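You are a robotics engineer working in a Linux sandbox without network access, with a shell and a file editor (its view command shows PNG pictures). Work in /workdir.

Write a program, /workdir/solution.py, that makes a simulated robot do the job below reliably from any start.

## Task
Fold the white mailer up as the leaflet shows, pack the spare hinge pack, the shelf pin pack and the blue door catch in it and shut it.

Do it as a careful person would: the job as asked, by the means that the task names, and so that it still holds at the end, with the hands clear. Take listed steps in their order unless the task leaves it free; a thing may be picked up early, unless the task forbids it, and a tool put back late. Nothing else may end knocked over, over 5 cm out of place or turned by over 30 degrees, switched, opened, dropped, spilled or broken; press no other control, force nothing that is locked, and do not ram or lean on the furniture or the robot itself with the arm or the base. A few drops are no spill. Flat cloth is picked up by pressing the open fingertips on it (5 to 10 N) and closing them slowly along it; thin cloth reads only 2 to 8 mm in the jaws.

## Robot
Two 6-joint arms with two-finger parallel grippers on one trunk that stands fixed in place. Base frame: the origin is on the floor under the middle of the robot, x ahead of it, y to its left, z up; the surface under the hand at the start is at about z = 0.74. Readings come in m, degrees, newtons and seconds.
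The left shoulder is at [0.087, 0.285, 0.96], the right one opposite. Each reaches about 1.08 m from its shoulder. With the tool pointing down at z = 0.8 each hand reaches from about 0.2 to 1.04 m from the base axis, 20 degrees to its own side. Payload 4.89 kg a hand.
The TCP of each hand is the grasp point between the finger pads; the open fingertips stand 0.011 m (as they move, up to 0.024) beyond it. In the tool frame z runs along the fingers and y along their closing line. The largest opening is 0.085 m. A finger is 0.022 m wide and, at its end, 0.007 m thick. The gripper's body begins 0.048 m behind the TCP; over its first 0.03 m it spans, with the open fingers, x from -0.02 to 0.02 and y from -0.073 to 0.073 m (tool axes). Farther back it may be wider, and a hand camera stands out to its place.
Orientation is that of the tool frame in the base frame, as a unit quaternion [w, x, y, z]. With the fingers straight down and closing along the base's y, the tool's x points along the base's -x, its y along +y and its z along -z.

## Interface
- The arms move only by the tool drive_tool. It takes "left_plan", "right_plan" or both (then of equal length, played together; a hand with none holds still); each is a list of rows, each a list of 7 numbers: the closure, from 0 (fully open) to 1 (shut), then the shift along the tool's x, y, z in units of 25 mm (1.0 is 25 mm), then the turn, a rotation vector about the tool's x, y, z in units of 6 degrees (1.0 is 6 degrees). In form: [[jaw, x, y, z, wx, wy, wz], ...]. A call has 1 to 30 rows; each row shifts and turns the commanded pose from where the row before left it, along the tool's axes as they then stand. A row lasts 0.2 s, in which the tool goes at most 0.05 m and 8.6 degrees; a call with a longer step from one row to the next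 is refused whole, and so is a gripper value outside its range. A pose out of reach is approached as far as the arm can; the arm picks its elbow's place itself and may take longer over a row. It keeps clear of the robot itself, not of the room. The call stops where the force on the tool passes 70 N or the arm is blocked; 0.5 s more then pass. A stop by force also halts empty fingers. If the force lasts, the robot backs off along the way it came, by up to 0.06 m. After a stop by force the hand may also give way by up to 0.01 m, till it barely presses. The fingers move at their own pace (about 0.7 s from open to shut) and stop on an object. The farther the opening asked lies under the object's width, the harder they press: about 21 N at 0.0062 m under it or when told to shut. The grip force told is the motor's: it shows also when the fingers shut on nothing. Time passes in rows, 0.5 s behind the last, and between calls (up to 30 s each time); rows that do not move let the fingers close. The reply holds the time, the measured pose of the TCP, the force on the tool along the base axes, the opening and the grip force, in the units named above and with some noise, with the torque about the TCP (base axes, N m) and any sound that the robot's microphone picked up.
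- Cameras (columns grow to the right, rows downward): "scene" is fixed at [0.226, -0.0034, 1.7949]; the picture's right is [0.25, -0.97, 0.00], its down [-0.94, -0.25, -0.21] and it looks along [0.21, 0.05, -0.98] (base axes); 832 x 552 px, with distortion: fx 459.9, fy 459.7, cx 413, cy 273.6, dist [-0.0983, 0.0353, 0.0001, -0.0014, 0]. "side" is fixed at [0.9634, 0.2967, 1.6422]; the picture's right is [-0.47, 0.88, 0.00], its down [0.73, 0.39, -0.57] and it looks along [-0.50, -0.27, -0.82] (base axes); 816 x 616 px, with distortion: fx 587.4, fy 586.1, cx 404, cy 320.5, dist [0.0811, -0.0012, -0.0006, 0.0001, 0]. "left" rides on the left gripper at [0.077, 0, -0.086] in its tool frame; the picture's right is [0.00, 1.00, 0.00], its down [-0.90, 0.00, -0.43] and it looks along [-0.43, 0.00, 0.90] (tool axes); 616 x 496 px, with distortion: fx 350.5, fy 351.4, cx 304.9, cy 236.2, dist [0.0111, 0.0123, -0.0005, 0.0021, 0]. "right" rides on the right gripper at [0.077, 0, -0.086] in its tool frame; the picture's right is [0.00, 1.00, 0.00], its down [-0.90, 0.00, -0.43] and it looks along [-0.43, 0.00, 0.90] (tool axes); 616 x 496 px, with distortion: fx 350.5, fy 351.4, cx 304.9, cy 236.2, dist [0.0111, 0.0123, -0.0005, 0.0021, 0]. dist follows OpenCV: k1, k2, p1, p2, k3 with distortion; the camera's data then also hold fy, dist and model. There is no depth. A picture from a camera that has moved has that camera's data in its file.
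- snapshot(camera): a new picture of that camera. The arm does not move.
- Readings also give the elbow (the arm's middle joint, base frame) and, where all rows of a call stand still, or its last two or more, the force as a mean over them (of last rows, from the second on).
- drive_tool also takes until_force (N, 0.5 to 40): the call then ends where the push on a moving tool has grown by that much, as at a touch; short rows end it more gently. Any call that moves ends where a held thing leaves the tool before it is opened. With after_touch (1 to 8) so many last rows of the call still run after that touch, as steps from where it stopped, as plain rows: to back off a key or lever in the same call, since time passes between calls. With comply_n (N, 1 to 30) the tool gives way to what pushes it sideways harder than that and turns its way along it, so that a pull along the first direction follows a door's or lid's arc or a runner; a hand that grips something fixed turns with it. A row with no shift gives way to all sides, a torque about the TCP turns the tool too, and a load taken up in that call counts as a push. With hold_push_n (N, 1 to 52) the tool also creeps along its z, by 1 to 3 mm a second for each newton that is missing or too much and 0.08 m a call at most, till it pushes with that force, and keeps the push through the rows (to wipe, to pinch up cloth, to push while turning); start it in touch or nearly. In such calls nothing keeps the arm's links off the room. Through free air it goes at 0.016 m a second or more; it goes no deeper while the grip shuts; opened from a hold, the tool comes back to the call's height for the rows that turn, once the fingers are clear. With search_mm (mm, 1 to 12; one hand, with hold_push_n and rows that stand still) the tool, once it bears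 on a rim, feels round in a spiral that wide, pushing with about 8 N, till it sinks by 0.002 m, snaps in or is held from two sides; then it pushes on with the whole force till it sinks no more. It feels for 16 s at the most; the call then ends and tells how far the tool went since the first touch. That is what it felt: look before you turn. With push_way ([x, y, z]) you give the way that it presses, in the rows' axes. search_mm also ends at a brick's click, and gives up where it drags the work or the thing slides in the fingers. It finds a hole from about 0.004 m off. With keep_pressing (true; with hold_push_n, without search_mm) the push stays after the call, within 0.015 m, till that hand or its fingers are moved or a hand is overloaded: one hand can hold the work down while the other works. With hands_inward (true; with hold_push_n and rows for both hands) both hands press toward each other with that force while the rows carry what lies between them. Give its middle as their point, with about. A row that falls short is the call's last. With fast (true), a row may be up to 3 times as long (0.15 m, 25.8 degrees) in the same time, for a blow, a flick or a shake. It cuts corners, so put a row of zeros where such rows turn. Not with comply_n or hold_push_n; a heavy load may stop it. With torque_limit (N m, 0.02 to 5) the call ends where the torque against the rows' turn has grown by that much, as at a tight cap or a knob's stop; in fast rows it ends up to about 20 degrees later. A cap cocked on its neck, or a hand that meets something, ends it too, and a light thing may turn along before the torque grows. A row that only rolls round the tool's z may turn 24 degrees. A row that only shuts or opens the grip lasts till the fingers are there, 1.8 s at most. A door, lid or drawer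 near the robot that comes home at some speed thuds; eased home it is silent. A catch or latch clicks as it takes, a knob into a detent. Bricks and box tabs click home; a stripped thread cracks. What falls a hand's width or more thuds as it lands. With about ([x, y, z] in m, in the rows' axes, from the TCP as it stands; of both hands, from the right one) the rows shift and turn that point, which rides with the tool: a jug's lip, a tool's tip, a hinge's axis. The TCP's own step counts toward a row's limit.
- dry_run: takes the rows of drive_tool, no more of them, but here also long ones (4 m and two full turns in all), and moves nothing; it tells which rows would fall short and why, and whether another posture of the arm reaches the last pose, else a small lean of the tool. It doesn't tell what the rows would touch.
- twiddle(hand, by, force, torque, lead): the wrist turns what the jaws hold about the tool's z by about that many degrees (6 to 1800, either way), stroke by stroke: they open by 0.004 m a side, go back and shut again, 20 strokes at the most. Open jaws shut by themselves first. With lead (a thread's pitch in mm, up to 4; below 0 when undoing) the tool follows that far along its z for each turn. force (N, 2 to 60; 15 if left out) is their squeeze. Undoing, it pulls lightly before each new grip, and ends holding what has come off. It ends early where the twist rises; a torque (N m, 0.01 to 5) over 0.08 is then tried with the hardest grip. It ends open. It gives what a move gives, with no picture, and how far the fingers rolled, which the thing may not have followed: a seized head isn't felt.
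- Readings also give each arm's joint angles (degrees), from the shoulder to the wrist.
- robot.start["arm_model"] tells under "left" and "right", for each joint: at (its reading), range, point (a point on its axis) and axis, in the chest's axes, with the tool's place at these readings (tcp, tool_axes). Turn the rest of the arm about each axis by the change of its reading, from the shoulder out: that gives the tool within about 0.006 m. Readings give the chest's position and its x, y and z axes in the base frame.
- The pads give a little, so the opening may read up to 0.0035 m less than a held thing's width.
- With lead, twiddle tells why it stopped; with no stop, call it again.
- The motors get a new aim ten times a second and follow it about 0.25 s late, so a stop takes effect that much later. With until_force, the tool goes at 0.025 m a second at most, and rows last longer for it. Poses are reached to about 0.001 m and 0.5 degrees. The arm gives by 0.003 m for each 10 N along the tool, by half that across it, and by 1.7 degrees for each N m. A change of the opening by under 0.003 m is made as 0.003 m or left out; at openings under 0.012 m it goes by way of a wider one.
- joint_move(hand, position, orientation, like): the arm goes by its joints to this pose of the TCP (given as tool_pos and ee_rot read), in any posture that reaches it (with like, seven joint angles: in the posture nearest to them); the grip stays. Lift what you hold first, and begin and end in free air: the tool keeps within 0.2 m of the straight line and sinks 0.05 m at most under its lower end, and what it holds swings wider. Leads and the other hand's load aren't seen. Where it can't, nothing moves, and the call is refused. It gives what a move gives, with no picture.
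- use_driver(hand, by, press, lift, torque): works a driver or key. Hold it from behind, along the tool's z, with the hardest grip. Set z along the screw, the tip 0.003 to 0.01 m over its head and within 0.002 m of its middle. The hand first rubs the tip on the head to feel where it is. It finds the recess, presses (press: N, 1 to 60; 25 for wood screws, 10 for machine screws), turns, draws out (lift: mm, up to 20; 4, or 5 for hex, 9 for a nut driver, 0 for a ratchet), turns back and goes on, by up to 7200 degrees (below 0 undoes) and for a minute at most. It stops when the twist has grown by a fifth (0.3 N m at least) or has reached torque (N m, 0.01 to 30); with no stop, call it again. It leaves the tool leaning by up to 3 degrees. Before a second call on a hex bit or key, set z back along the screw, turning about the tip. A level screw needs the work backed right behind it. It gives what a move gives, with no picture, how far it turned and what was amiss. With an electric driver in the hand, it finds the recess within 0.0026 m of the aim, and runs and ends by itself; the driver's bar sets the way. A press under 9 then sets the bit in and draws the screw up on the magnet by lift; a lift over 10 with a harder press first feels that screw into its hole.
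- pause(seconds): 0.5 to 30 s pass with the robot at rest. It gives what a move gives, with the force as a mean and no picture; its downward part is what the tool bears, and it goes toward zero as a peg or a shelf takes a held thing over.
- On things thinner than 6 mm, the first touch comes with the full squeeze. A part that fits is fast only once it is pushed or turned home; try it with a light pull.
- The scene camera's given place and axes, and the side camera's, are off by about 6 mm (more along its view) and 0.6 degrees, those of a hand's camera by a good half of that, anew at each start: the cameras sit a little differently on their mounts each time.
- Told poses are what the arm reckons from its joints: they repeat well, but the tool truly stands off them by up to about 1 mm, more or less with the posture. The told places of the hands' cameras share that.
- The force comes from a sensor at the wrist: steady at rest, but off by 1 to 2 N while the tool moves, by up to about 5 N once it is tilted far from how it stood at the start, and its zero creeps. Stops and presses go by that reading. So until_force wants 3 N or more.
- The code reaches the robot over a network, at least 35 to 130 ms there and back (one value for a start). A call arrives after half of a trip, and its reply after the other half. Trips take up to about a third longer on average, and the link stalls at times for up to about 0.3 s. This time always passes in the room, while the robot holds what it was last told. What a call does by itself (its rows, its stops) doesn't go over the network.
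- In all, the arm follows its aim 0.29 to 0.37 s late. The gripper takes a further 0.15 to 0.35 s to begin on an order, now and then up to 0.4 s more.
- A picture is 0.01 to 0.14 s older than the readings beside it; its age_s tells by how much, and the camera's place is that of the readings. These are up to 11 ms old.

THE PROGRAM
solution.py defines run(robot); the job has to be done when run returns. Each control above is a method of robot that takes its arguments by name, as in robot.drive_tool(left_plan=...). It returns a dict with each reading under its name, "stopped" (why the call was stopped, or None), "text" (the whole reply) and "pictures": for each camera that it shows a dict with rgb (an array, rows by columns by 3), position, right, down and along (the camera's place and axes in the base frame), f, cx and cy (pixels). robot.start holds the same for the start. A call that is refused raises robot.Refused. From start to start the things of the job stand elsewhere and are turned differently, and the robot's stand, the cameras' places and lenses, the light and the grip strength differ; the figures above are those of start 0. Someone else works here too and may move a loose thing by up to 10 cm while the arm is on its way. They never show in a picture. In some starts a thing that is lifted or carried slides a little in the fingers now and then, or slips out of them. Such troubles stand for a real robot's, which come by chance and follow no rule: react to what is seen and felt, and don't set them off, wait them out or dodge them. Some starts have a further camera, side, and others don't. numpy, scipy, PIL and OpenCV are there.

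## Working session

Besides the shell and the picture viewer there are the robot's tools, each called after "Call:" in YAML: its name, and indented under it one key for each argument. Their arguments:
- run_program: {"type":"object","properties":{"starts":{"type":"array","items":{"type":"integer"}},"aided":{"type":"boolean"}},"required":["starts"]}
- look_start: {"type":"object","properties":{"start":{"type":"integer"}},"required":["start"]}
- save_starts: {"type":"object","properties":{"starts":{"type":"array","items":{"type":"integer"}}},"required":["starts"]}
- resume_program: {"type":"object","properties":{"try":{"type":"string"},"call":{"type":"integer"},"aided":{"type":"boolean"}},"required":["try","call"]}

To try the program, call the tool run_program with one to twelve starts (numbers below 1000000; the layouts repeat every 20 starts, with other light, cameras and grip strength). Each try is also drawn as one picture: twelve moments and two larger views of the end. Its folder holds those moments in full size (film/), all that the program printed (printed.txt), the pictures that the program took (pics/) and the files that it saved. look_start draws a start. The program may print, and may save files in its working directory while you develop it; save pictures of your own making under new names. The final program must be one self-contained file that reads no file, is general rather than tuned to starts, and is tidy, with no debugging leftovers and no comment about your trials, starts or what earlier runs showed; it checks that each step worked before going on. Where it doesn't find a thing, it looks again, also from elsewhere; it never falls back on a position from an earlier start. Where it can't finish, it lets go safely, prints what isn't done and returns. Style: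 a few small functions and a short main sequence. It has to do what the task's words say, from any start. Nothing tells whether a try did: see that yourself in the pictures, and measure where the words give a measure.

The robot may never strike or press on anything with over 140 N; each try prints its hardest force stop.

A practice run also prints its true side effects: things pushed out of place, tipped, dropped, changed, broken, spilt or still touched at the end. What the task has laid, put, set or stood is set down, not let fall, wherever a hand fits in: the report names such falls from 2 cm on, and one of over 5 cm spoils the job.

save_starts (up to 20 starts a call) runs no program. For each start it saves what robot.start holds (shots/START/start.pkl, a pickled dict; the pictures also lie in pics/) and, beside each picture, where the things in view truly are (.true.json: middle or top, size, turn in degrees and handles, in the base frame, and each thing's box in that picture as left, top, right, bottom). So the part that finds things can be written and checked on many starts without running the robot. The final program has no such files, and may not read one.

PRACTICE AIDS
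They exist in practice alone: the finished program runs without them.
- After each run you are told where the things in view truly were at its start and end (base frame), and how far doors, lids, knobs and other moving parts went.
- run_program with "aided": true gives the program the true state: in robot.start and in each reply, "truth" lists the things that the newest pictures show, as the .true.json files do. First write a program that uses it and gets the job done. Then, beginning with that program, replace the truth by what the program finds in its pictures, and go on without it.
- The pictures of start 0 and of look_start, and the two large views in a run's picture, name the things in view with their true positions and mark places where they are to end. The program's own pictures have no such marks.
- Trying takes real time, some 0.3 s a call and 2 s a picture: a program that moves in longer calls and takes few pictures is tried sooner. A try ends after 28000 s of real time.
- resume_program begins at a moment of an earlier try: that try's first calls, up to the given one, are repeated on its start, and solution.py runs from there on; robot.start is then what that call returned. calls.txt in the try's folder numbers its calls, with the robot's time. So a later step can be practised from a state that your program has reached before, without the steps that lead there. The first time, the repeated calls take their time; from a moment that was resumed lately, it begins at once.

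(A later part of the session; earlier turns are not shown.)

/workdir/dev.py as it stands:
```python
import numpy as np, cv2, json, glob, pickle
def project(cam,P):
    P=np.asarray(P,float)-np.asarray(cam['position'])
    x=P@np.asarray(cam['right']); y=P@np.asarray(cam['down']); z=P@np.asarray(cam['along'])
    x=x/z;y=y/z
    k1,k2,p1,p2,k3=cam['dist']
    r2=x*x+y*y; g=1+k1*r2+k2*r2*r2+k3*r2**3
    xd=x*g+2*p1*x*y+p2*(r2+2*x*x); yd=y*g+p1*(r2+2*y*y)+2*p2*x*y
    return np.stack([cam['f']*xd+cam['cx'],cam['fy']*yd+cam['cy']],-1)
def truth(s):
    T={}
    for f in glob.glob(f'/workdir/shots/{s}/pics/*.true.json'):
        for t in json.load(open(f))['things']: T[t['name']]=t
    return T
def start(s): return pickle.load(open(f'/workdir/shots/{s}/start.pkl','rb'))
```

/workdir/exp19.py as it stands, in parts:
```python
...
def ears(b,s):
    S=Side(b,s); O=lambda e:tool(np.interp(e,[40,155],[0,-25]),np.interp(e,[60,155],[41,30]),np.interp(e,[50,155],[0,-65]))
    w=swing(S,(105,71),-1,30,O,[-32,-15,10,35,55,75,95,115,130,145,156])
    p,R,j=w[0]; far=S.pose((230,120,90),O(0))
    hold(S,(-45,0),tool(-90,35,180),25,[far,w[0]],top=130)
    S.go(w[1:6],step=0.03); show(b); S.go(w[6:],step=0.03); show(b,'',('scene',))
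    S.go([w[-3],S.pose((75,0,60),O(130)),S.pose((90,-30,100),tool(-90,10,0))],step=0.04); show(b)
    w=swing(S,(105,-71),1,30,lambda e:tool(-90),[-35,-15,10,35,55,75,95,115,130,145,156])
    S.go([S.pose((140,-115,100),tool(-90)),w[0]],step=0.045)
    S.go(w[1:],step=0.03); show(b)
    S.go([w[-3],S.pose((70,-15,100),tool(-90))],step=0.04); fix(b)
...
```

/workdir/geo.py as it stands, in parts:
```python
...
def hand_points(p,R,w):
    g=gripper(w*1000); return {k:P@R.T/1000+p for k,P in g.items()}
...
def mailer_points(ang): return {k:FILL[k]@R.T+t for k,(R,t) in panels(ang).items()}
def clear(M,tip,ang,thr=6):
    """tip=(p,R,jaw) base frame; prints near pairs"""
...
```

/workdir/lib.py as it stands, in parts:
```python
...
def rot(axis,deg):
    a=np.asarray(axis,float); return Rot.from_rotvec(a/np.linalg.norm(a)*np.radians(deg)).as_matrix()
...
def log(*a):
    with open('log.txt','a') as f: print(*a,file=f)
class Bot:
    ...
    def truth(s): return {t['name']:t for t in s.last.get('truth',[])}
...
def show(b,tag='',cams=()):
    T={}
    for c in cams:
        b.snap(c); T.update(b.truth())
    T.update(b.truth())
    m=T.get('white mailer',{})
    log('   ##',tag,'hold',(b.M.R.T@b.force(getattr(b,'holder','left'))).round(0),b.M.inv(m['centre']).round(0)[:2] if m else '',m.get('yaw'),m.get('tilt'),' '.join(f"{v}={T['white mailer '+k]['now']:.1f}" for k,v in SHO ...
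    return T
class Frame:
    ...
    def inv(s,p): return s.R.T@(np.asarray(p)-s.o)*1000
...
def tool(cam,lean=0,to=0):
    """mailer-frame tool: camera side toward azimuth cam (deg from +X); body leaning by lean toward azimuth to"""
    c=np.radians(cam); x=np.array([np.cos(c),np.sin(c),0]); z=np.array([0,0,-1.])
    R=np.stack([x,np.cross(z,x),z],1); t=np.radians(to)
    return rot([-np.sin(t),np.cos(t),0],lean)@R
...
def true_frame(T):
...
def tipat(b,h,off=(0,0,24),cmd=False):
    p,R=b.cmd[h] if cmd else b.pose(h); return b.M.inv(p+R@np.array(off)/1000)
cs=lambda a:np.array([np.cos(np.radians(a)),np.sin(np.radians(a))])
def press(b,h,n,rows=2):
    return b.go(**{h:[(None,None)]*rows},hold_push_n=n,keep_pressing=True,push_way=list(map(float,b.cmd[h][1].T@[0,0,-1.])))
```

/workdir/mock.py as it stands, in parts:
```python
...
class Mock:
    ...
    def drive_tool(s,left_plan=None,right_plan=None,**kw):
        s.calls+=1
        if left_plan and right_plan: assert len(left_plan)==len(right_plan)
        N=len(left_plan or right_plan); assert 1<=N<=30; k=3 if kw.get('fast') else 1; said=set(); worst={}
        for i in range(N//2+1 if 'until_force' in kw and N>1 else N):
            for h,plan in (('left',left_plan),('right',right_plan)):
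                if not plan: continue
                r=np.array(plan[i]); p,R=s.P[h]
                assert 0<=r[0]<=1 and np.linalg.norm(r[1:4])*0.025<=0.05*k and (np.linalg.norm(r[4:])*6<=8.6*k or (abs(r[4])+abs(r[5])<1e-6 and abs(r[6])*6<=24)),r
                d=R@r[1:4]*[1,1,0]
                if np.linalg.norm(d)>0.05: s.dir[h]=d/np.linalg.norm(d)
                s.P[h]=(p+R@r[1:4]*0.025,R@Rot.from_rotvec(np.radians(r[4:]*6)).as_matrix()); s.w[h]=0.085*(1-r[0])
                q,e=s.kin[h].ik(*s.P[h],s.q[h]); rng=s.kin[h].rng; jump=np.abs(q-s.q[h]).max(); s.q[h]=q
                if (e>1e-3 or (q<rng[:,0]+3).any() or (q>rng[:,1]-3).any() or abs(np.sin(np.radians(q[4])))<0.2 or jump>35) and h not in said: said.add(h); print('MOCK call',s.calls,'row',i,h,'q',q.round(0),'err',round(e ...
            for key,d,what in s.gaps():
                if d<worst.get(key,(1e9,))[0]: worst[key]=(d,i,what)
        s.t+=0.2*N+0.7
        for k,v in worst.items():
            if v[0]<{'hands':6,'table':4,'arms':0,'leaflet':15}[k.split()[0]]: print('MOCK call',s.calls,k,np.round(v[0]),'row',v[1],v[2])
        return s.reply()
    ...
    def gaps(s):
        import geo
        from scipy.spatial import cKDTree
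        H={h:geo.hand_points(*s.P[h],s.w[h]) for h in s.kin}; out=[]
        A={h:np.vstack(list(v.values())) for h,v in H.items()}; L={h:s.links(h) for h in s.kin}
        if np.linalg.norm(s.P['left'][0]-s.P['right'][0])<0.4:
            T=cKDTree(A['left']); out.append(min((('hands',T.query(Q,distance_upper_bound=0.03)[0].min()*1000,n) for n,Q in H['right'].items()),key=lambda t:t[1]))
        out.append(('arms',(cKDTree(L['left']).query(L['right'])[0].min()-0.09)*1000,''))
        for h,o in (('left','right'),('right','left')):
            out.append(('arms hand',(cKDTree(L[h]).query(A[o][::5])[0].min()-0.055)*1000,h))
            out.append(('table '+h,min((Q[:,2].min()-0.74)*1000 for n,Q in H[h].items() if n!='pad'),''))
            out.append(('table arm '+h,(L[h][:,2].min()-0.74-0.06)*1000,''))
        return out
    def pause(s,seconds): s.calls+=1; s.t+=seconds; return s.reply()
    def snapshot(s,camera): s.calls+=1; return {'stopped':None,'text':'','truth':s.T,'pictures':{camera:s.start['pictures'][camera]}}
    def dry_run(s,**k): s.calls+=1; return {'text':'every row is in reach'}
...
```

```bash
cd /workdir
cat > lib2.py <<'E'
from lib import *
import lib
NOM={'ang':{},'play':(),'b':None}
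def nominal(b,play='',**ang): NOM['ang'].update(ang); NOM['play']=play.split(); NOM['b']=b
def tipz(w): return 24.2-57.15*(1-np.sqrt(1-((w/2-5)/57.15)**2))
MX=np.diag([-1.,1,1]); MY=np.diag([1.,-1,1])
class Side:
    """mailer frame seen from one side; s=-1 mirrors X and swaps hands"""
    def __init__(o,b,s): o.b=b; o.s=s; o.work,o.other=('right','left') if s>0 else ('left','right'); o.n='R' if s>0 else 'L'; b.holder=o.other
    def pose(o,pt,R,gap=0,at=(0,0)):
        if o.s<0: pt=(-pt[0],pt[1],pt[2]); R=MX@R@MY; at=(at[0],-at[1])
        return o.b.M.tip(pt,R,1-gap/85,(*at,tipz(gap)))
    def go(o,work=None,other=None,**kw):
        kw.setdefault('step',0.045)
        return o.b.go(**{h:w for h,w in ((o.work,work),(o.other,other)) if w is not None},**kw)
    def tip(o,at=(0,0),h=None): return tipat(o.b,h or o.work,(at[0],at[1]*o.s,24))*[o.s,1,1]
    def force(o,h=None): return o.b.M.R.T@o.b.force(h or o.work)*[o.s,1,1]
    def shift(o,dx,dy): o.b.M.o=o.b.M.p(dx*o.s,dy,0)
def lowest(R,gap=0):
    return 11*abs(R[2,0])+(gap/2+6.5)*abs(R[2,1])
def wait(b,t): b.last=b.r.pause(seconds=t); b.n+=1
def unhold(S):
    b=S.b; h=S.other
    b.go(**{h:[(b.cmd[h][0]+[0,0,0.03],None),(None,None)]}); b.cmd[h]=b.pose(h)
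def hold(S,xy,R,N,work=None,via=(),z=3,top=70):
    z+=lowest(R)
    S.go(work,list(via)+[S.pose((*xy,top),R),S.pose((*xy,z+6),R)])
    S.go(None,S.pose((*xy,z-4),R),step=0.01); press(S.b,S.other,N)
def pry(S,hinge,az,R,end,flip=False,N=20,first=13):
    out=cs(az); hinge=np.array(hinge,float); T=tool(az+180*flip); at=(11 if flip else -11,0)
    P=lambda r,z:S.pose((*(hinge+out*r),z),T,0,at)
    f0=S.force(); S.go([P(R+7,4),P(R+6,-0.8),P(R-4,-0.8),P(R-first,-0.8),P(R-first,-0.8)],step=0.03); r=R-first
    for k in range(2):
        n=(S.force()-f0)[:2]@out
        if n>N-3: break
        r-=min(8,(N-n)/2); S.go([P(r,-0.8)]*2)
    r1=(S.tip(at)[:2]-hinge)@out; c=r1-r; S.shift(*(out*(r1-R))); log('N %.1f z %.1f shift %.1f c %.1f'%(n,S.tip(at)[2],r1-R,c))
    A=lambda a:P(*((R-np.interp(a,[0,30,90],[c,c,3.5]))*cs(a)+[0,np.interp(a,[0,40],[-0.8,1.5])]))
    S.go([A(a) for a in (4,9,15,22,30,38,46,54,63,72,81,90,100,110) if a<=end],step=0.04)
    return P
def fix(b,cams=('scene',)):
    T=show(b,'',cams)
    if 'white mailer' in T: b.M=true_frame(T)
    return T
def heard(b): log([l for l in b.last['text'].split('\n') if 'sound' in l or 'hear' in l or 'click' in l])
E
cat > steps.py <<'E'
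from lib2 import *
FRONT=tool(-90)
def park(S,side=1): return S.pose((230*side,-40,150),FRONT)
def crush(S,P,deep=11):
    S.go([P(-37.5,36),P(-37.5,28),P(-37.5,20),P(-37.5,deep)],step=0.01); wait(S.b,4); show(S.b)
def front(b,s):
    S=Side(b,s); T=FRONT; nominal(b,'F Lfe Rfe')
    hold(S,(20,22),tool(180,35,135),45,[S.pose((30,-150,70),T),S.pose((30,-148,10),T)])
    P=pry(S,(30,-66.4),-90,63,90)
    W=lambda a,r=52:P(*(np.array([0,1.5])+r*cs(a)+1.5*cs(a-90)))
    S.go([W(a) for a in (105,120,135)],step=0.025); show(b,'',('scene',))
    crush(S,P)
    S.go([W(a) for a in (135,110,95,80)],step=0.03); S.go([P(30,100)]); nominal(b,F=90,Lfe=-30,Rfe=-30); fix(b)
def back(b,s):
    S=Side(b,s); T=FRONT; nominal(b,'tuck')
    S.go([S.pose((200,-80,130),T)]); unhold(S)
    hold(S,(-10,170),tool(180,35,215),45,[S.pose((220,250,110),T),S.pose((0,334,60),T),S.pose((0,334,10),T)],top=40)
    P=pry(S,(0,259.1),90,57,90,True,first=9); nominal(b,'tuck',tuck=36)
    S.go([P(45,75),S.pose((0,272,85),T)],step=0.04); unhold(S); fix(b)
    H=tool(180,35,180); G=lambda y,z,l=0,w=0,at=0:S.pose((20,y,z),tool(0,l,-90),w,(0,at))
    hold(S,(-40,10),H,25,[G(272,85,0,80),G(270,20,0,80)],top=40)
    S.go([G(266,20,0,55),G(262,20,0,30),G(259.1,20,0,10),G(259.1,20,0,0),G(259.1,20,0,0)]); nominal(b,'tuck lid B Lbe Rbe Lwing Rwing')
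    H0=lambda a:np.array([66.5,1.5])+194*cs(a)
    C=lambda a:G(*(H0(a)+[0,18.5]))
    S.go([C(a) for a in (6,12,20,28,36,44,52,60)]); show(b); nominal(b,'tuck',B=60,tuck=30)
    unhold(S); hold(S,(-205,10),tool(180,30,180),40,top=30)
    D=lambda a,w=85:G(*(H0(a)+18.5*cs(a+30)+1.5*cs(a-60)),0,w,-w/2)
    nominal(b,'tuck lid B Lbe Rbe Lwing Rwing')
    S.go([D(60,w) for w in (25,45,65,85,85)]+[D(a) for a in (72,84,96,108,120,132)]); nominal(b,'tuck',B=132); show(b,'',('scene',)); wait(b,1)
    nominal(b,'tuck lid B Lbe Rbe Lwing Rwing')
    S.go([D(a) for a in (120,108,96,84,72,60)]); nominal(b,'tuck',B=66)
    p,R,j=D(60); S.go([(p+[0,0,0.07],R,0.0)]); fix(b); nominal(b)
    P=lambda r,z,l=10:S.pose((0,66.5+r,z),tool(0,l,90),0,(0,6.5))
    S.go([P(175,260,0),P(160,100,15)]); nominal(b,'tuck lid B Lbe Rbe Lwing Rwing')
    S.go([P(60,55,15),P(0,55,15),P(-25,51,10),P(-37.5,43,10)]); show(b)
    crush(S,P)
    S.go([P(-37.5,43),P(-25,55),P(0,58,15),P(20,58,15)],step=0.03); nominal(b,B=90,Lbe=-30,Rbe=-30)
    S.go([P(110,110),S.pose((240,170,130),tool(0))]); fix(b)
def swing(S,hinge,sy,z,orient,angles,rho=45):
    """fold a flap about a vertical hinge; sy=+1 folds toward +Y"""
    out=[]
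    for e in angles:
        R=orient(e); d=np.array([cs(e)[0],sy*cs(e)[1],0]); m=np.array([cs(e)[1],-sy*cs(e)[0],0])
        a,c=R[:,0]@m,R[:,1]@m
        out.append(S.pose(np.array([*hinge,z])+rho*d+1.5*m,R,0,(-11*np.clip(4*a,-1,1),-11*np.clip(4*c,-1,1))))
    return out
BASE=tool(-90,35,180)
def take_over(S,N=25,work=None):
    hold(S,(-45,0),BASE,N,work,via=[S.pose((-150,-20,130),tool(-90,20,180))],top=100)
def hand_over(S):
    """holder leaves for its parking place"""
    unhold(S); S.go([park(S)],[S.pose((-70,-10,110),BASE),park(S,-1)])
def ears(b,s):
    S=Side(b,s); n=S.n; O=lambda e:tool(np.interp(e,[40,165],[0,-30]),np.interp(e,[60,165],[41,30]),np.interp(e,[50,165],[0,-70]))
    w=swing(S,(105,71),-1,30,O,[-55,-35,-15,10,35,55,75,95,115,130,145,160,174])
    take_over(S,25,[S.pose((260,60,130),tool(-30,20,0)),S.pose((225,135,80),O(0)),S.pose((190,130,40),O(0))]); nominal(b,n+'be')
    S.go(w,step=0.03); wait(b,2); show(b,'',('scene',))
    S.go([w[-3],w[-5],w[-6]],step=0.03); nominal(b,n+'be',**{n+'be':92})
    S.go([S.pose((150,0,70),O(95)),S.pose((160,-70,110),tool(-70,10,0))]); show(b); nominal(b)
    w=swing(S,(105,-71),1,30,lambda e:FRONT,[-55,-35,-15,10,35,55,75,95,115,130,145,160,174])
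    S.go([S.pose((135,-125,100),FRONT),w[0]]); nominal(b,n+'fe')
    S.go(w[1:],step=0.03); wait(b,2); show(b)
    S.go([w[-3],w[-5],w[-6]],step=0.03); nominal(b,n+'fe',**{n+'fe':92})
    S.go([S.pose((135,-35,100),FRONT)]); nominal(b); fix(b)
def square(b,s):
    S=Side(b,s); F=lambda y,z:S.pose((45,y,z),FRONT,0,(-11,0)); nominal(b,'F')
    S.go([F(-90,100),F(-90,45),F(-76,45),F(-65,45),F(-65,45),F(-70,45),F(-85,45),F(-85,100)]); show(b)
    B=lambda y,x=142:S.pose((x,y,150),tool(0,12,0),0,(0,6.5)); nominal(b,n_wing(S))
    S.go([S.pose((200,-40,130),tool(-60)),B(40,215),B(120,215),B(120),B(90),B(72),B(58),B(58)]); show(b)
    S.go([B(68),B(80),B(100),B(100,215)]); nominal(b); fix(b)
def n_wing(S): return S.n+'wing'
def side(b,s):
    S=Side(b,s); T=tool(0); n=S.n
    S.go([S.pose((258,0,110),T),S.pose((258,0,10),T)]); press(b,S.other,40); nominal(b,f'{n}iw {n}wt {n}ow')
    P=pry(S,(178,0),0,62,100,N=15,first=10)
    W=lambda a,r=48:P(*(np.array([0,1.5])+r*cs(a)+1.5*cs(a-90)))
    S.go([W(a) for a in (115,130,143)],step=0.025); wait(b,3); show(b)
    G=lambda x,z,l=0,w=0,y=0:S.pose((x,-4,z),rot([0,1,0],l)@tool(-90,8,-90),w,(0,y))
    S.go([W(110),P(20,85),G(182,90,0,60),G(182,22,0,60)]); fix(b)
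    S.go([G(180,22,0,35),G(178,22,0,10),G(178,22),G(178,22)])
    C=lambda a:G(*(np.array([108.3,22])+70*cs(a)))
    S.go([C(a) for a in range(10,71,10)]); show(b)
    O=lambda x,z,l,w:G(x,z,l,w,-w/2)
    S.go([G(140,84,0,40),O(185,70,10,85),O(180,22,30,85)],step=0.03); show(b)
    S.go([O(*(np.array([108.3,1.5])+r*cs(a)),l,85) for a,r,l in ((25,66,32),(38,62,35),(52,58,35),(66,54,35),(78,52,38))]+[O(110,58,45,85)],step=0.015); show(b,'',('scene',))
    S.go([O(110,58,45,70),O(110,58,45,55),O(110,58,45,55),O(110,58,20,52),O(110,56,5,48),O(110,42,0,46)],step=0.01); show(b)
    S.go([O(110,30,0,40),O(110,24,0,34)],step=0.006); show(b)
    S.go([O(110,20,0,w) for w in (28,22,22)],step=0.01); show(b); heard(b)
    S.go([O(110,16,0,16),G(105,15,0,8),G(105,15,0,2),G(105,15,0,2)],step=0.01); show(b); heard(b)
    S.go([G(105,15,0,36),G(105,15,0,36)]); nominal(b,**{n+'ow':90,n+'wt':90,n+'iw':90,n+'fe':90,n+'be':90})
    S.go([G(105,110,0,36)],step=0.03); fix(b,('scene',S.work))
def wing(b,s):
    S=Side(b,s); n=S.n; O=lambda e:tool(np.interp(e,[40,165],[0,-30]),np.interp(e,[60,165],[35,30]),np.interp(e,[50,165],[0,-75]))
    w=swing(S,(97,66.5),-1,124,O,[-25,-10,5,20,35,55,75,95,115,130,145,160,172,184],47)
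    S.go([S.pose((210,20,130),O(0)),S.pose((200,100,128),O(0)),w[0]]); nominal(b,n+'wing lid')
    S.go(w[1:5],step=0.03); show(b); S.go(w[5:],step=0.03); wait(b,2); show(b,'',('scene',))
    S.go([w[-3],w[-5],w[-7],w[-8]],step=0.03); nominal(b,n+'wing',**{n+'wing':92})
    S.go([S.pose((170,0,130),O(60))]); nominal(b); fix(b)
ITEMS={'spare hinge pack':(50,0,(-33,3)),'shelf pin pack':(42,0,(36,15)),'blue door catch':(50,90,(34,-36))}
def pack(b,name):
    T=fix(b); t=T.get(name) or b.seen[name]; width,turn,spot=ITEMS[name]; M=b.M
    xy=M.inv(t['centre'])[:2]; s=1 if xy[0]>0 else -1; h='right' if s>0 else 'left'
    long=t['yaw']-M.yaw+(0 if t['size'][0]>t['size'][1] else 90)
    cam=(long+turn+180)%180-180
    def at(xy,z,cam,w): return M.tip((*xy,z),tool(cam,14,cam),1-w/85,(0,0,tipz(width)))
    b.go(**{h:[at(xy,130,cam,width+28),at(xy,40,cam,width+28),at(xy,7,cam,width+28)]},step=0.04)
    b.go(**{h:[at(xy,7,cam,width+10),at(xy,7,cam,width-7),(None,None),(None,None)]})
    b.go(**{h:[at(xy,30,cam,width-7),at(xy,100,cam,width-7),at((s*150,-50),100,-90,width-7),at((spot[0],-20),100,-90,width-7),at(spot,78,-90,width-7),at(spot,17,-90,width-7)]},step=0.04)
    b.go(**{h:[at(spot,8,-90,width-7)]},until_force=5)
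    p=b.cmd[h][0]; b.go(**{h:[(None,None,1-(width+7)/85),(None,None)]})
    b.go(**{h:[at(spot,78,-90,width+7),at((spot[0],-30),110,-90,width+7),M.tip((s*230,-40,150),FRONT)]},step=0.04)
def shut(b,s,X=0):
    S=Side(b,s); nominal(b,'lid tuck Lwing Rwing')
    def grip(phi,th,l,d,w=None):
        H=np.array([66.5,64.5])+129.7*cs(180-phi); t=cs(180-phi+th); P=H+d*t+1.5*cs(90-phi+th)
        n=cs(90-phi); w=w or ((H-P)@n+2.5)/(cs(l)@n)
        return P,w
    def A(phi,th,l,d=34,w=None):
        P,w=grip(phi,th,l,d,w); return S.pose((X,*P),tool(0,l,-90),w,(0,w/2))
    S.go([S.pose((200,0,290),tool(0)),S.pose((X,45,290),tool(0,-15,-90),70,(0,35)),A(90,15,-15,45,70)])
    S.go([A(90,th,-15,d,w) for th,d,w in ((30,45,70),(45,44,70),(60,42,66),(75,40,60),(90,38,52),(102,36,45))]+[A(90,111,-15)],step=0.02); show(b,'',('scene',))
    S.go([A(phi,111,np.interp(phi,[25,90],[15,-15])) for phi in (83,76,68,60,52,44)],step=0.03); show(b,'',('scene',))
    S.go([A(phi,111,np.interp(phi,[25,90],[15,-15])) for phi in (37,31,26,21)],step=0.03); show(b,'',('scene',S.work))
    P,w=grip(21,111,15,34); Q=P+w*cs(15); r=np.linalg.norm(Q-[66.5,64.5])
    D=lambda phi,l=0,w=85:S.pose((X,*(np.array([66.5,64.5])+r*cs(180-phi)+2.5*cs(90-phi))),tool(0,l,-90),w,(0,-w/2))
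    S.go([D(21,8,w+10),D(21,0,85),D(15),D(10),D(5),D(0),D(-4)]); show(b); heard(b)
    S.go([D(10),S.pose((X,-50,130),tool(0),85),park(S)]); wait(b,3); show(b,'',('scene','side'))
E
cat > solution.py <<'E'
import sys,os,time
sys.path.insert(0,'/workdir')
from steps import *
def run(robot):
    b=Bot(robot); t0=time.time(); log(time.ctime()); b.seen=b.truth()
    b.M=true_frame(b.truth()); NOM['ang'].clear()
    front(b,-1); back(b,-1); unhold(Side(b,-1)); ears(b,-1); hand_over(Side(b,-1))
    ears(b,1); square(b,1); side(b,1); hand_over(Side(b,1))
    take_over(Side(b,-1)); side(b,-1); wing(b,-1); hand_over(Side(b,-1))
    take_over(Side(b,1)); wing(b,1); hand_over(Side(b,1))
    for name in ITEMS: pack(b,name)
    shut(b,1)
    log(time.time()-t0)
E
python3 - <<'E'
import re
s=open('/workdir/mock.py').read()
s=s.replace("""        return out
    def pause""","""        import lib2
        N=lib2.NOM
        if N['b'] is not None:
            M=N['b'].M; key=str(sorted(N['ang'].items()))
            if getattr(s,'key',None)!=key: s.key=key; s.trees={k:cKDTree(P) for k,P in geo.mailer_points(N['ang']).items()}
            for h in s.kin:
                if h not in s.moving: continue
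                Hm={n:(Q-M.o)@M.R*1000 for n,Q in H[h].items()}; Hm['arm']=(L[h]-M.o)@M.R*1000
                for k,T in s.trees.items():
                    if k in N['play']: continue
                    flat=T.maxes[2]<4
                    for n,Q in Hm.items():
                        if flat and n=='pad': continue
                        r=50 if n=='arm' else 1.5
                        Q=Q[((Q>T.mins-r-8)&(Q<T.maxes+r+8)).all(1)]
                        if len(Q): out.append((f'card {h} {n}-{k}',T.query(Q,distance_upper_bound=r+8)[0].min()-r,''))
        return out
    def pause""")
s=s.replace("'leaflet':15}","'leaflet':15,'card':4}").replace("        if left_plan and right_plan: assert","        s.moving=[h for h,p in (('left',left_plan),('right',right_plan)) if p]\n        if left_plan and right_plan: assert")
s=s.replace("""        for k,v in worst.items():
            if v[0]<""","""        import traceback
        where=' '.join(f'{f.name}:{f.lineno}' for f in traceback.extract_stack() if f.filename.endswith(('steps.py',)))
        bad=[f"{k}={v[0]:.0f}@{v[1]}{v[2]}" for k,v in worst.items() if v[0]<{'hands':6,'table':4,'arms':0,'leaflet':15,'card':4}[k.split()[0]]]
        if bad: print('MOCK',s.calls,where,'|',', '.join(bad).replace('card ','').replace('left ','l.').replace('right ','r.'))
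        for k,v in {}.items():
            if v[0]<""")
s=s.replace("pictures':{camera:s.start['pictures'][camera]}","pictures':{camera:s.start['pictures'].get(camera)}")
open('/workdir/mock.py','w').write(s)
E
time python3 mock.py 0; python3 -c "
import dev
T=dev.truth(0)
for k in ('spare hinge pack','shelf pin pack','blue door catch'): print(T[k])"
```

```text
MOCK 46 ears:56 take_over:49 | r.cam-tuck=2@16
MOCK 49 ears:57 | l.link-F=4@13, l.pad-B=2@16, l.link-lid=2@16, l.link-Lwing=1@16
MOCK 55 ears:62 | l.link-F=2@11, l.pad-F=0@11
MOCK 62 ears:56 take_over:49 | l.cam-tuck=2@12, l.link-Lfe=0@14, l.palm-Lfe=2@14, l.link-Lbe=0@14, l.palm-Lbe=2@14
MOCK 63 ears:56 take_over:49 | l.link-Lfe=0@0, l.palm-Lfe=-0@0, l.link-Lbe=0@0, l.palm-Lbe=-0@0
MOCK 64 ears:56 take_over:49 | l.link-Lfe=0@0, l.palm-Lfe=-0@0, l.link-Lbe=0@0, l.palm-Lbe=-0@0
MOCK 65 ears:57 | r.link-F=4@13, r.pad-B=2@16, r.link-lid=2@16, r.link-Rwing=1@16
MOCK 71 ears:62 | r.link-F=2@11, r.pad-F=0@11
MOCK 81 side:74 | l.link-Lfe=0@0, l.palm-Lfe=-0@0, l.link-Lbe=0@0, l.palm-Lbe=-0@0
MOCK 84 side:77 | r.link-Rwing=3@1
MOCK 96 side:89 | r.pad-Rfe=-1@2, r.link-Rfe=-0@2, r.pad-Rbe=-0@2
MOCK 98 side:91 | r.cam-tuck=1@3
MOCK 101 hand_over:52 | l.link-Lfe=1@0, l.link-Lbe=1@0
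MOCK 103 take_over:49 | r.cam-tuck=2@5, r.link-Rfe=-1@7, r.palm-Rfe=0@7, r.link-Rbe=-1@7, r.palm-Rbe=0@7, r.link-Row=-0@7, r.palm-Row=-0@7, r.link-Rwt=-1@7, r.palm-Rwt=-1@7, r.link-Riw=-1@7, r.palm-Riw=-0@7
MOCK 104 take_over:49 | r.link-Rfe=-1@0, r.palm-Rfe=1@0, r.link-Rbe=-1@0, r.palm-Rbe=0@0, r.link-Row=-0@0, r.palm-Row=-0@0, r.link-Rwt=0@0, r.palm-Rwt=-1@0, r.link-Riw=-1@0, r.palm-Riw=-0@0
MOCK 105 take_over:49 | r.link-Rfe=-1@0, r.palm-Rfe=1@0, r.link-Rbe=-1@0, r.palm-Rbe=0@0, r.link-Row=-0@0, r.palm-Row=-0@0, r.link-Rwt=0@0, r.palm-Rwt=-1@0, r.link-Riw=-1@0, r.palm-Riw=-0@0
MOCK 107 side:74 | r.link-Rfe=-1@0, r.palm-Rfe=1@0, r.link-Rbe=-1@0, r.palm-Rbe=0@0, r.link-Row=-0@0, r.palm-Row=-0@0, r.link-Rwt=0@0, r.palm-Rwt=-1@0, r.link-Riw=-1@0, r.palm-Riw=-0@0
MOCK 110 side:77 | l.link-Lwing=3@1
MOCK 122 side:89 | l.pad-Lfe=-1@2, l.link-Lfe=-0@2, l.pad-Lbe=-0@2
MOCK 124 side:91 | l.cam-tuck=1@3
MOCK 127 wing:95 | l.link-Lwing=0@15
MOCK 129 wing:96 | l.link-tuck=-1@8, l.cam-tuck=-1@8, l.palm-tuck=1@8
MOCK 132 wing:97 | l.link-tuck=2@0
MOCK 135 hand_over:52 | r.link-Rfe=1@0, r.link-Rbe=1@0, r.link-Row=-0@0, r.link-Rwt=-0@0, r.link-Riw=0@0
MOCK 136 hand_over:52 | r.link-Row=-0@0, r.link-Rwt=-1@0, r.link-Riw=-1@0
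MOCK 137 take_over:49 | l.link-Lwing=-1@4, l.cam-tuck=2@5, l.palm-Lwing=-1@6, l.cam-Lwing=-1@6, l.arm-Lwing=-4@7, l.link-Lfe=-1@7, l.palm-Lfe=0@7, l.link-Lbe=-1@7, l.palm-Lbe=0@7, l.link-Low=-0@7, l.palm-Low=-0@7, l.link-Lwt=-1@7, l.palm-Lwt=-1@7, l.link-Liw=-1@7, l.palm-Liw=-0@7
MOCK 138 take_over:49 | l.link-Lfe=-1@0, l.palm-Lfe=1@0, l.link-Lbe=-1@0, l.palm-Lbe=0@0, l.link-Lwing=2@0, l.palm-Lwing=-0@0, l.cam-Lwing=-1@0, l.arm-Lwing=-4@0, l.link-Low=-0@0, l.palm-Low=-0@0, l.link-Lwt=-1@0, l.palm-Lwt=-0@0, l.link-Liw=-1@0, l.palm-Liw=-1@0
MOCK 139 take_over:49 | l.link-Lfe=-1@0, l.palm-Lfe=1@0, l.link-Lbe=-1@0, l.palm-Lbe=0@0, l.link-Lwing=2@0, l.palm-Lwing=-0@0, l.cam-Lwing=-1@0, l.arm-Lwing=-4@0, l.link-Low=-0@0, l.palm-Low=-0@0, l.link-Lwt=-1@0, l.palm-Lwt=-0@0, l.link-Liw=-1@0, l.palm-Liw=-1@0
MOCK 140 wing:95 | r.link-Rwing=0@15
MOCK 142 wing:96 | r.link-tuck=-1@8, r.cam-tuck=-1@8, r.palm-tuck=1@8
MOCK 145 wing:97 | r.link-tuck=2@0
MOCK 148 hand_over:52 | l.link-Lfe=1@0, l.link-Lbe=1@0, l.link-Lwing=-1@0, l.palm-Lwing=-1@0, l.cam-Lwing=-1@0, l.arm-Lwing=-4@0, l.link-Low=-0@0, l.link-Lwt=-1@0, l.link-Liw=-0@0
MOCK 149 hand_over:52 | l.link-Lwing=-1@3, l.palm-Lwing=-1@7, l.cam-Lwing=-1@0, l.arm-Lwing=-2@0, l.link-Low=-0@0, l.link-Lwt=-1@0, l.link-Liw=-1@0
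MOCK call 151 row 8 left q [-22.   1. 162. 176.  93.  11.] err 0.0 jump 13
MOCK call 152 row 0 left q [-22.  15. 163. 192.  93.  11.] err 0.0 jump 0
MOCK call 153 row 0 left q [-22.   5. 162. 181.  93.  11.] err 0.0 jump 11
MOCK 160 pack:108 | r.cam-tuck=3@16, r.link-Rwing=0@17
MOCK 163 pack:111 | r.link-Rwing=-0@1, r.cam-tuck=3@1
MOCK 167 pack:108 | r.link-F=-1@16
MOCK 168 pack:109 | r.link-F=-1@0
MOCK 169 pack:110 | r.link-F=-1@0
start 0 ok; calls 183 time 313
{'name': 'spare hinge pack', 'centre': [0.367, 0.415, 0.75], 'size': [0.105, 0.05, 0.02], 'yaw': -146.0, 'tilt': 0, 'foot_top_z': [0.74, 0.76]}
{'name': 'shelf pin pack', 'centre': [0.624, -0.235, 0.749], 'size': [0.07, 0.042, 0.018], 'yaw': 66.0, 'tilt': 0, 'foot_top_z': [0.74, 0.758]}
{'name': 'blue door catch', 'centre': [0.368, -0.217, 0.748], 'size': [0.05, 0.022, 0.017], 'yaw': 28.0, 'tilt': 0, 'foot_top_z': [0.74, 0.757]}
real	0m8.853s
user	0m8.428s
sys	0m0.205s
```

```bash
cd /workdir; python3 - <<'E'
s=open('steps.py').read()
s=s.replace("""BASE=tool(-90,35,180)
def take_over(S,N=25,work=None):
    hold(S,(-45,0),BASE,N,work,via=[S.pose((-150,-20,130),tool(-90,20,180))],top=100)""","""BASE=tool(230,20,230)
def take_over(S,N=25,work=None):
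    hold(S,(-35,0),BASE,N,work,via=[S.pose((-150,-70,130),BASE),S.pose((-50,-25,90),BASE)],top=40)""")
s=s.replace("[S.pose((-70,-10,110),BASE),park(S,-1)]","[S.pose((-50,-25,90),BASE),S.pose((-150,-70,130),BASE),park(S,-1)]")
s=s.replace("145,160,174]","145,160,170]")
s=s.replace("S.go([S.pose((258,0,110),T),S.pose((258,0,10),T)])","S.go([S.pose((258,-6,110),T),S.pose((258,-6,10),T)])").replace("pry(S,(178,0),0,62","pry(S,(178,-6),0,62")
s=s.replace("S.go([G(105,110,0,36)],step=0.03)","S.go([G(105,75,0,36),S.pose((150,-40,120),FRONT,36)],step=0.03)")
s=s.replace("O=lambda e:tool(np.interp(e,[40,165],[0,-30]),np.interp(e,[60,165],[35,30]),np.interp(e,[50,165],[0,-75]))","O=lambda e:tool(np.interp(e,[30,150],[0,-50]),np.interp(e,[40,150],[35,42]),np.interp(e,[30,150],[0,-50]))")
s=s.replace("S.go([S.pose((210,20,130),O(0)),S.pose((200,100,128),O(0)),w[0]])","S.go([S.pose((220,0,130),O(0)),S.pose((215,100,128),O(0)),w[0]])")
a=s.index("ITEMS="); z=s.index("def shut")
s=s[:a]+'''ITEMS={'spare hinge pack':(50,0,(-33,3),18),'shelf pin pack':(42,0,(36,14),22),'blue door catch':(50,90,(34,-36),0)}
def pack(b,name):
    T=fix(b); t=T.get(name) or b.seen[name]; width,turn,spot,off=ITEMS[name]; M=b.M
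    xy=M.inv(t['centre'])[:2]; s=1 if xy[0]>0 else -1; h='right' if s>0 else 'left'
    cam=(t['yaw']-M.yaw+turn+180)%180-180; xy=xy+off*cs(cam); spot=np.array(spot)-[0,off]
    def at(xy,z,cam,w): return M.tip((*xy,z),tool(cam),1-w/85,(0,0,tipz(width)))
    b.go(**{h:[at(xy,130,cam,width+28),at(xy,40,cam,width+28),at(xy,4,cam,width+28)]},step=0.04)
    b.go(**{h:[at(xy,4,cam,width+10),at(xy,4,cam,width-7),(None,None),(None,None)]})
    b.go(**{h:[at(xy,30,cam,width-7),at(xy,100,cam,width-7),at((s*170,-50),100,-90,width-7),at((spot[0],-40),95,-90,width-7),at((spot[0],min(spot[1],-15)),78,-90,width-7),at(spot,40,-90,width-7),at(spot,14,-90,width-7)]},step=0.04)
    b.go(**{h:[at(spot,4,-90,width-7)]},until_force=5)
    b.go(**{h:[(None,None,1-(width+7)/85),(None,None)]})
    b.go(**{h:[at(spot,35,-90,width+7),at((spot[0],-30),90,-90,width+7),at((s*170,-50),120,-90,width+7),M.tip((s*230,-40,150),FRONT)]},step=0.04)
'''+s[z:]
open('steps.py','w').write(s)
E
python3 mock.py 0 | cut -c1-260
```

```text
MOCK 47 ears:56 take_over:49 | r.link-F=4@0
MOCK 48 ears:56 take_over:49 | r.link-F=4@0
MOCK 49 ears:57 | l.link-F=4@13
MOCK 55 ears:62 | l.link-F=2@11, l.pad-F=3@11
MOCK 63 ears:56 take_over:49 | l.link-F=4@0
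MOCK 64 ears:56 take_over:49 | l.link-F=4@0
MOCK 65 ears:57 | r.link-F=4@13
MOCK 71 ears:62 | r.link-F=2@11, r.pad-F=3@11
MOCK 81 side:74 | l.link-F=4@0
MOCK 96 side:89 | r.pad-Rfe=-1@2, r.link-Rfe=-0@2, r.pad-Rbe=-0@2
MOCK 104 take_over:49 | r.link-F=4@0, r.link-Rwt=3@0, r.link-Riw=3@0
MOCK 105 take_over:49 | r.link-F=4@0, r.link-Rwt=3@0, r.link-Riw=3@0
MOCK 107 side:74 | r.link-F=4@0, r.link-Rwt=3@0, r.link-Riw=3@0
MOCK 122 side:89 | l.pad-Lfe=-1@2, l.link-Lfe=-0@2, l.pad-Lbe=-0@2
MOCK 127 wing:95 | l.link-Lwing=0@16
MOCK 129 wing:96 | l.cam-tuck=-0@12
MOCK 137 take_over:49 | l.link-Lwing=-1@9
MOCK 138 take_over:49 | l.link-F=4@0, l.link-Lwing=2@0, l.link-Lwt=3@0, l.link-Liw=3@0
MOCK 139 take_over:49 | l.link-F=4@0, l.link-Lwing=2@0, l.link-Lwt=3@0, l.link-Liw=3@0
MOCK 140 wing:95 | r.link-Rwing=0@16
MOCK 142 wing:96 | r.cam-tuck=-0@12
MOCK 148 hand_over:52 | l.link-Lwing=-1@0
MOCK 149 hand_over:52 | l.link-Lwing=-1@1
MOCK 153 pack:107 | l.cam-tuck=0@12, l.arm-tuck=3@12
MOCK 154 pack:108 | l.arm-tuck=-1@0
MOCK 155 pack:109 | l.arm-tuck=-1@0
MOCK 156 pack:110 | l.arm-tuck=3@0
MOCK 160 pack:107 | r.cam-tuck=-0@16, r.arm-tuck=-4@17, r.palm-tuck=1@17
MOCK 161 pack:108 | r.palm-tuck=2@0, r.arm-tuck=-4@0
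MOCK 162 pack:109 | r.palm-tuck=2@0, r.arm-tuck=-4@0
MOCK 163 pack:110 | r.palm-tuck=2@0, r.arm-tuck=-4@0
start 0 ok; calls 183 time 319
```

```bash
cd /workdir; cat > /tmp/s1.py <<'E'
import sys; sys.path.insert(0,'/workdir')
from steps import *
import geo
from scipy.spatial import cKDTree
class B: M=Frame(0,0,0)
b=B(); S=Side(b,1)
ang=dict(F=90,B=90,tuck=33,Row=90,Rwt=90,Riw=90,Rfe=90,Rbe=90,Low=90,Lwt=90,Liw=90,Lfe=90,Lbe=90,Lwing=95)
def cl(t,ang,skip=()):
    H={k:(P-b.M.o)*1000 for k,P in geo.hand_points(t[0],t[1],0.085*(1-t[2])).items()}; best=(99,'')
    for k,T in trees.items():
        if k in skip: continue
        for n,Q in H.items():
            if n=='pad' and k in ('lid','Rwing'): continue
            d=T.query(Q,distance_upper_bound=40)[0].min()-1.5
            best=min(best,(d,n+'-'+k))
    return best
trees={k:cKDTree(P) for k,P in geo.mailer_points({**ang,'lid':-6,'Rwing':172}).items() if k in ('lid','tuck','Rwing','Row','Rwt','F','Lwing')}
for lean in (30,36,42):
  for az in (-40,-55,-70,-85):
    r=[(cl(swing(S,(97,66.5),-1,124,lambda e:tool(cam,lean,az),[182],47)[0],ang),cam) for cam in (20,0,-20,-40,-60,-80,-100,-120)]
    print(lean,az,' '.join(f'{c}:{d[0]:.0f}' for d,c in r), max(r))
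E
python3 /tmp/s1.py
```

```text
30 -40 20:-1 0:-1 -20:-0 -40:-0 -60:-0 -80:0 -100:-0 -120:0 ((np.float64(0.25113974827865015), 'cam-tuck'), -80)
30 -55 20:-1 0:-1 -20:-1 -40:1 -60:-1 -80:-1 -100:-0 -120:2 ((np.float64(1.6661056671025807), 'cam-tuck'), -120)
30 -70 20:-1 0:-1 -20:-1 -40:6 -60:-0 -80:-1 -100:-0 -120:1 ((np.float64(5.752592525167053), 'link-tuck'), -40)
30 -85 20:-0 0:-1 -20:-0 -40:6 -60:2 -80:-1 -100:-1 -120:3 ((np.float64(5.802107794362072), 'link-tuck'), -40)
36 -40 20:-1 0:-1 -20:2 -40:-1 -60:-0 -80:-1 -100:-0 -120:6 ((np.float64(6.080868435981193), 'link-tuck'), -120)
36 -55 20:-0 0:-0 -20:1 -40:10 -60:3 -80:1 -100:-0 -120:12 ((np.float64(11.826786637886622), 'cam-tuck'), -120)
36 -70 20:4 0:2 -20:4 -40:14 -60:10 -80:8 -100:6 -120:11 ((np.float64(14.152402825751983), 'link-Rwing'), -40)
36 -85 20:7 0:5 -20:7 -40:15 -60:14 -80:11 -100:10 -120:14 ((np.float64(15.440003652452699), 'link-tuck'), -40)
42 -40 20:-0 0:-1 -20:6 -40:7 -60:1 -80:1 -100:6 -120:13 ((np.float64(12.921159972873472), 'link-tuck'), -120)
42 -55 20:6 0:4 -20:9 -40:14 -60:12 -80:11 -100:8 -120:18 ((np.float64(17.919768596811558), 'link-Rwing'), -120)
42 -70 20:14 0:11 -20:13 -40:18 -60:21 -80:19 -100:17 -120:20 ((np.float64(20.889890788462644), 'link-Rwing'), -60)
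42 -85 20:17 0:15 -20:17 -40:20 -60:23 -80:22 -100:21 -120:21 ((np.float64(22.736872950684866), 'link-Rwing'), -60)
```

```bash
cd /workdir; python3 - <<'E'
s=open('steps.py').read()
s=s.replace("BASE=tool(230,20,230)","BASE=tool(235,18,235)").replace("hold(S,(-35,0),BASE","hold(S,(-25,4),BASE").replace("S.pose((-50,-25,90),BASE)","S.pose((-30,-30,90),BASE)").replace("S.pose((-150,-70,130),BASE)","S.pose((-130,-85,130),BASE)")
s=s.replace("O=lambda e:tool(np.interp(e,[30,150],[0,-50]),np.interp(e,[40,150],[35,42]),np.interp(e,[30,150],[0,-50]))","O=lambda e:tool(np.interp(e,[30,150],[0,-40]),np.interp(e,[40,150],[35,38]),np.interp(e,[30,150],[0,-62]))")
s=s.replace("[-25,-10,5,20,35,55,75,95,115,130,145,160,172,184]","[-45,-25,-10,5,20,35,55,75,95,115,130,145,160,172,182]").replace("S.pose((215,100,128),O(0))","S.pose((215,120,128),O(0))").replace("S.go(w[1:5],step=0.03); show(b); S.go(w[5:]","S.go(w[1:6],step=0.03); show(b); S.go(w[6:]")
s=s.replace("M.tip((*xy,z),tool(cam),1-w/85","M.tip((*xy,z),tool(cam,7,cam),1-w/85").replace("at(xy,4,","at(xy,5,").replace("at(spot,4,","at(spot,5,").replace("at(spot,14,","at(spot,15,")
open('steps.py','w').write(s)
E
python3 mock.py 0 | cut -c1-260; for n in 13 19 5 7; do python3 mock.py $n | grep -v '| [lr]\.' | cut -c1-200 | head -12; done; python3 - <<'E'
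import sys; sys.path.insert(0,'/workdir')
import dev
from lib import *
for n in range(20):
    T=dev.truth(n); M=true_frame(T); L=T.get('mailer leaflet')
    print(n,M.o[:2].round(3),round(M.yaw),'leaflet',M.inv(L['centre']).round(0)[:2] if L else None,round(L['yaw']-M.yaw) if L else '',[tuple(M.inv(T[k]['centre']).round(0)[:2].astype(int).tolist()) for k in ('spare hinge pack','shelf pin pack','blue door catch') if k in T])
E
```

```text
MOCK 49 ears:57 | l.link-F=4@13
MOCK 55 ears:62 | l.link-F=2@11, l.pad-F=3@11
MOCK 65 ears:57 | r.link-F=4@13
MOCK 71 ears:62 | r.link-F=2@11, r.pad-F=3@11
MOCK 76 square:67 | arms hand=-5@6left
MOCK 96 side:89 | r.pad-Rfe=-1@2, r.link-Rfe=-0@2, r.pad-Rbe=-0@2
MOCK 122 side:89 | l.pad-Lfe=-1@2, l.link-Lfe=-0@2, l.pad-Lbe=-0@2
MOCK 129 wing:96 | l.cam-tuck=3@8
MOCK 137 take_over:49 | l.link-Lwing=-0@9
MOCK 142 wing:96 | r.cam-tuck=3@8
MOCK 148 hand_over:52 | l.link-Lwing=1@0
MOCK 149 hand_over:52 | l.link-Lwing=1@0
MOCK call 151 row 9 left q [-23.   9. 161. 177.  91.  11.] err 0.0 jump 15
MOCK call 152 row 0 left q [-23.   9. 161. 177.  91.  11.] err 0.0 jump 0
MOCK 167 pack:107 | r.link-F=4@17
MOCK 168 pack:108 | r.link-F=3@0
MOCK 169 pack:109 | r.link-F=3@0
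start 0 ok; calls 183 time 316
MOCK 76 square:67 | arms hand=-5@6left
start 13 ok; calls 183 time 316
MOCK 76 square:67 | arms hand=-5@6left
start 19 ok; calls 183 time 315
MOCK call 15 row 11 left q [ 23.  88. -13.  75.  90.   3.] err 0.0191 jump 23
MOCK call 18 row 0 left q [27. 82. 10. 92. 90.  7.] err 0.0588 jump 23
MOCK call 19 row 0 left q [ 27.  93. -13.  80.  90.   8.] err 0.0405 jump 23
MOCK call 20 row 0 left q [27. 87. -9. 78. 90.  8.] err 0.0229 jump 23
MOCK call 23 row 0 left q [28. 82. -3. 79. 90.  0.] err 0.0 jump 8
MOCK call 26 row 0 left q [ 26.  97. -24.  73.  90. -83.] err 0.0 jump 2
MOCK call 27 row 0 left q [ 26.  96. -26.  70.  90. -83.] err 0.0 jump 2
MOCK call 32 row 0 left q [ 27.  97. -55.  43.  90. -82.] err 0.0 jump 3
MOCK 32 back:29 | table arm left=-44@10
MOCK call 35 row 0 left q [  31.  114. -104.   10.   90.  -79.] err 0.0 jump 7
MOCK 35 back:31 | table arm left=-14@0
MOCK call 36 row 0 left q [ 28.  98. -61.  37.  90. -82.] err 0.0 jump 4
MOCK 76 square:67 | arms=-12@4, arms hand=-20@4left
start 7 ok; calls 183 time 317
0 [0.436 0.068] -96 leaflet [-87. 438.] 7 [(-339, -102), (283, 217), (290, -40)]
1 [0.457 0.094] -64 leaflet None  [(-261, 179), (331, -226), (373, -109)]
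2 [ 0.585 -0.133] -62 leaflet None  [(-341, 178), (334, -113), (235, 133)]
3 [ 0.528 -0.085] 4 leaflet None  [(85, 400), (-19, -234), (-40, -365)]
4 [ 0.574 -0.01 ] -102 leaflet None  [(-388, -120), (304, 29), (235, 216)]
5 [ 0.547 -0.028] -110 leaflet None  [(-340, -128), (381, 87), (210, 269)]
6 [ 0.339 -0.033] -95 leaflet [-74. 490.] 5 [(-390, 92), (304, 184), (211, 203)]
7 [0.508 0.157] -121 leaflet None  [(-219, -188), (383, 241), (190, 191)]
8 [0.555 0.065] -82 leaflet None  [(-256, 147), (280, -125), (379, -31)]
9 [0.623 0.207] 104 leaflet None  [(320, 8), (-255, 167), (-340, 44)]
10 [0.565 0.081] -110 leaflet None  [(-304, -107), (324, 74), (257, 153)]
11 [ 0.507 -0.035] -108 leaflet None  [(-334, -59), (366, 83), (276, 141)]
12 [0.578 0.045] -61 leaflet None  [(-241, 239), (317, -207), (305, -82)]
13 [ 0.463 -0.03 ] -77 leaflet None  [(-363, 61), (328, -43), (315, 163)]
14 [ 0.484 -0.082] -55 leaflet None  [(-83, 373), (245, -176), (391, -85)]
15 [ 0.389 -0.108] -86 leaflet [-19. 497.] -4 [(-414, 37), (310, 31), (280, 246)]
16 [0.369 0.085] -66 leaflet [220. 406.] -24 [(-305, 89), (433, -50), (254, -183)]
17 [0.399 0.005] -105 leaflet [-199.  397.] 15 [(-451, -137), (309, 2), (263, 171)]
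18 [0.42  0.003] -69 leaflet None  [(-172, 275), (222, -148), (308, 73)]
19 [0.555 0.095] -106 leaflet None  [(-309, 99), (251, 302), (330, -28)]
```

```bash
cd /workdir; python3 - <<'E'
s=open('steps.py').read()
s=s.replace("hold(S,(-25,4),BASE,N,work,via=[S.pose((-130,-85,130),BASE),S.pose((-30,-30,90),BASE)],top=40)","hold(S,(-20,4),BASE,N,work,via=[S.pose((-130,-85,130),BASE),S.pose((-20,-30,90),BASE)],top=20)")
s=s.replace("[S.pose((-30,-30,90),BASE),S.pose((-130","[S.pose((-20,-30,90),BASE),S.pose((-130")
s=s.replace("F=lambda y,z:S.pose((45,y,z),FRONT,0,(-11,0))","F=lambda y,z:S.pose((80,y,z),tool(-90,10,0),0,(-11,0))")
s=s.replace("(34,-36),0)","(34,-33),0)").replace("(36,14),22)","(36,17),22)")
s=s.replace("np.interp(e,[40,150],[35,38]),np.interp(e,[30,150],[0,-62]))","np.interp(e,[20,110],[35,39]),np.interp(e,[20,130],[0,-62]))")
open('steps.py','w').write(s)
E
for n in 0 13 19; do python3 mock.py $n | cut -c1-200; done
```

```text
MOCK 49 ears:57 | l.link-F=4@13
MOCK 55 ears:62 | hands=4@11link, l.link-F=2@11, l.pad-F=3@11
MOCK 65 ears:57 | r.link-F=4@13
MOCK 71 ears:62 | hands=4@11link, r.link-F=2@11, r.pad-F=3@11
MOCK 96 side:89 | r.pad-Rfe=-1@2, r.link-Rfe=-0@2, r.pad-Rbe=-0@2
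MOCK 122 side:89 | l.pad-Lfe=-1@2, l.link-Lfe=-0@2, l.pad-Lbe=-0@2
MOCK call 151 row 9 left q [-23.   9. 161. 177.  91.  11.] err 0.0 jump 15
MOCK call 152 row 0 left q [-23.   9. 161. 177.  91.  11.] err 0.0 jump 0
start 0 ok; calls 183 time 318
MOCK 49 ears:57 | l.link-F=4@13
MOCK 55 ears:62 | hands=4@11link, l.link-F=2@11, l.pad-F=3@11
MOCK 65 ears:57 | r.link-F=4@13
MOCK 71 ears:62 | hands=4@11link, r.link-F=2@11, r.pad-F=3@11
MOCK 96 side:89 | r.pad-Rfe=-1@2, r.link-Rfe=-0@2, r.pad-Rbe=-0@2
MOCK 122 side:89 | l.pad-Lfe=-1@2, l.link-Lfe=-0@2, l.pad-Lbe=-0@2
start 13 ok; calls 183 time 317
MOCK 49 ears:57 | l.link-F=4@13
MOCK 55 ears:62 | hands=4@11link, l.link-F=2@11, l.pad-F=3@11
MOCK 65 ears:57 | r.link-F=4@13
MOCK 71 ears:62 | hands=4@11link, r.link-F=2@11, r.pad-F=3@11
MOCK 96 side:89 | r.pad-Rfe=-1@2, r.link-Rfe=-0@2, r.pad-Rbe=-0@2
MOCK 122 side:89 | l.pad-Lfe=-1@2, l.link-Lfe=-0@2, l.pad-Lbe=-0@2
start 19 ok; calls 183 time 317
```

```bash
cd /workdir; python3 - <<'E'
s=open('steps.py').read()
s=s.replace("def take_over(S,N=25,work=None):\n    hold(S,(-20,4)","def take_over(S,N=25,work=None,x=-20):\n    hold(S,(x,4)").replace("S.pose((190,130,40),O(0))]); nominal","S.pose((190,130,40),O(0))],-35); nominal")
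open('steps.py','w').write(s)
E
python3 mock.py 0 | cut -c1-200; mkdir -p v21; cp steps.py lib.py lib2.py solution.py v21/
```

```text
MOCK 49 ears:57 | l.link-F=4@13
MOCK 55 ears:62 | l.link-F=2@11, l.pad-F=3@11
MOCK 65 ears:57 | r.link-F=4@13
MOCK 71 ears:62 | r.link-F=2@11, r.pad-F=3@11
MOCK 96 side:89 | r.pad-Rfe=-1@2, r.link-Rfe=-0@2, r.pad-Rbe=-0@2
MOCK 122 side:89 | l.pad-Lfe=-1@2, l.link-Lfe=-0@2, l.pad-Lbe=-0@2
MOCK call 151 row 9 left q [-23.   9. 161. 177.  91.  11.] err 0.0 jump 15
MOCK call 152 row 0 left q [-23.   9. 161. 177.  91.  11.] err 0.0 jump 0
start 0 ok; calls 183 time 318
```

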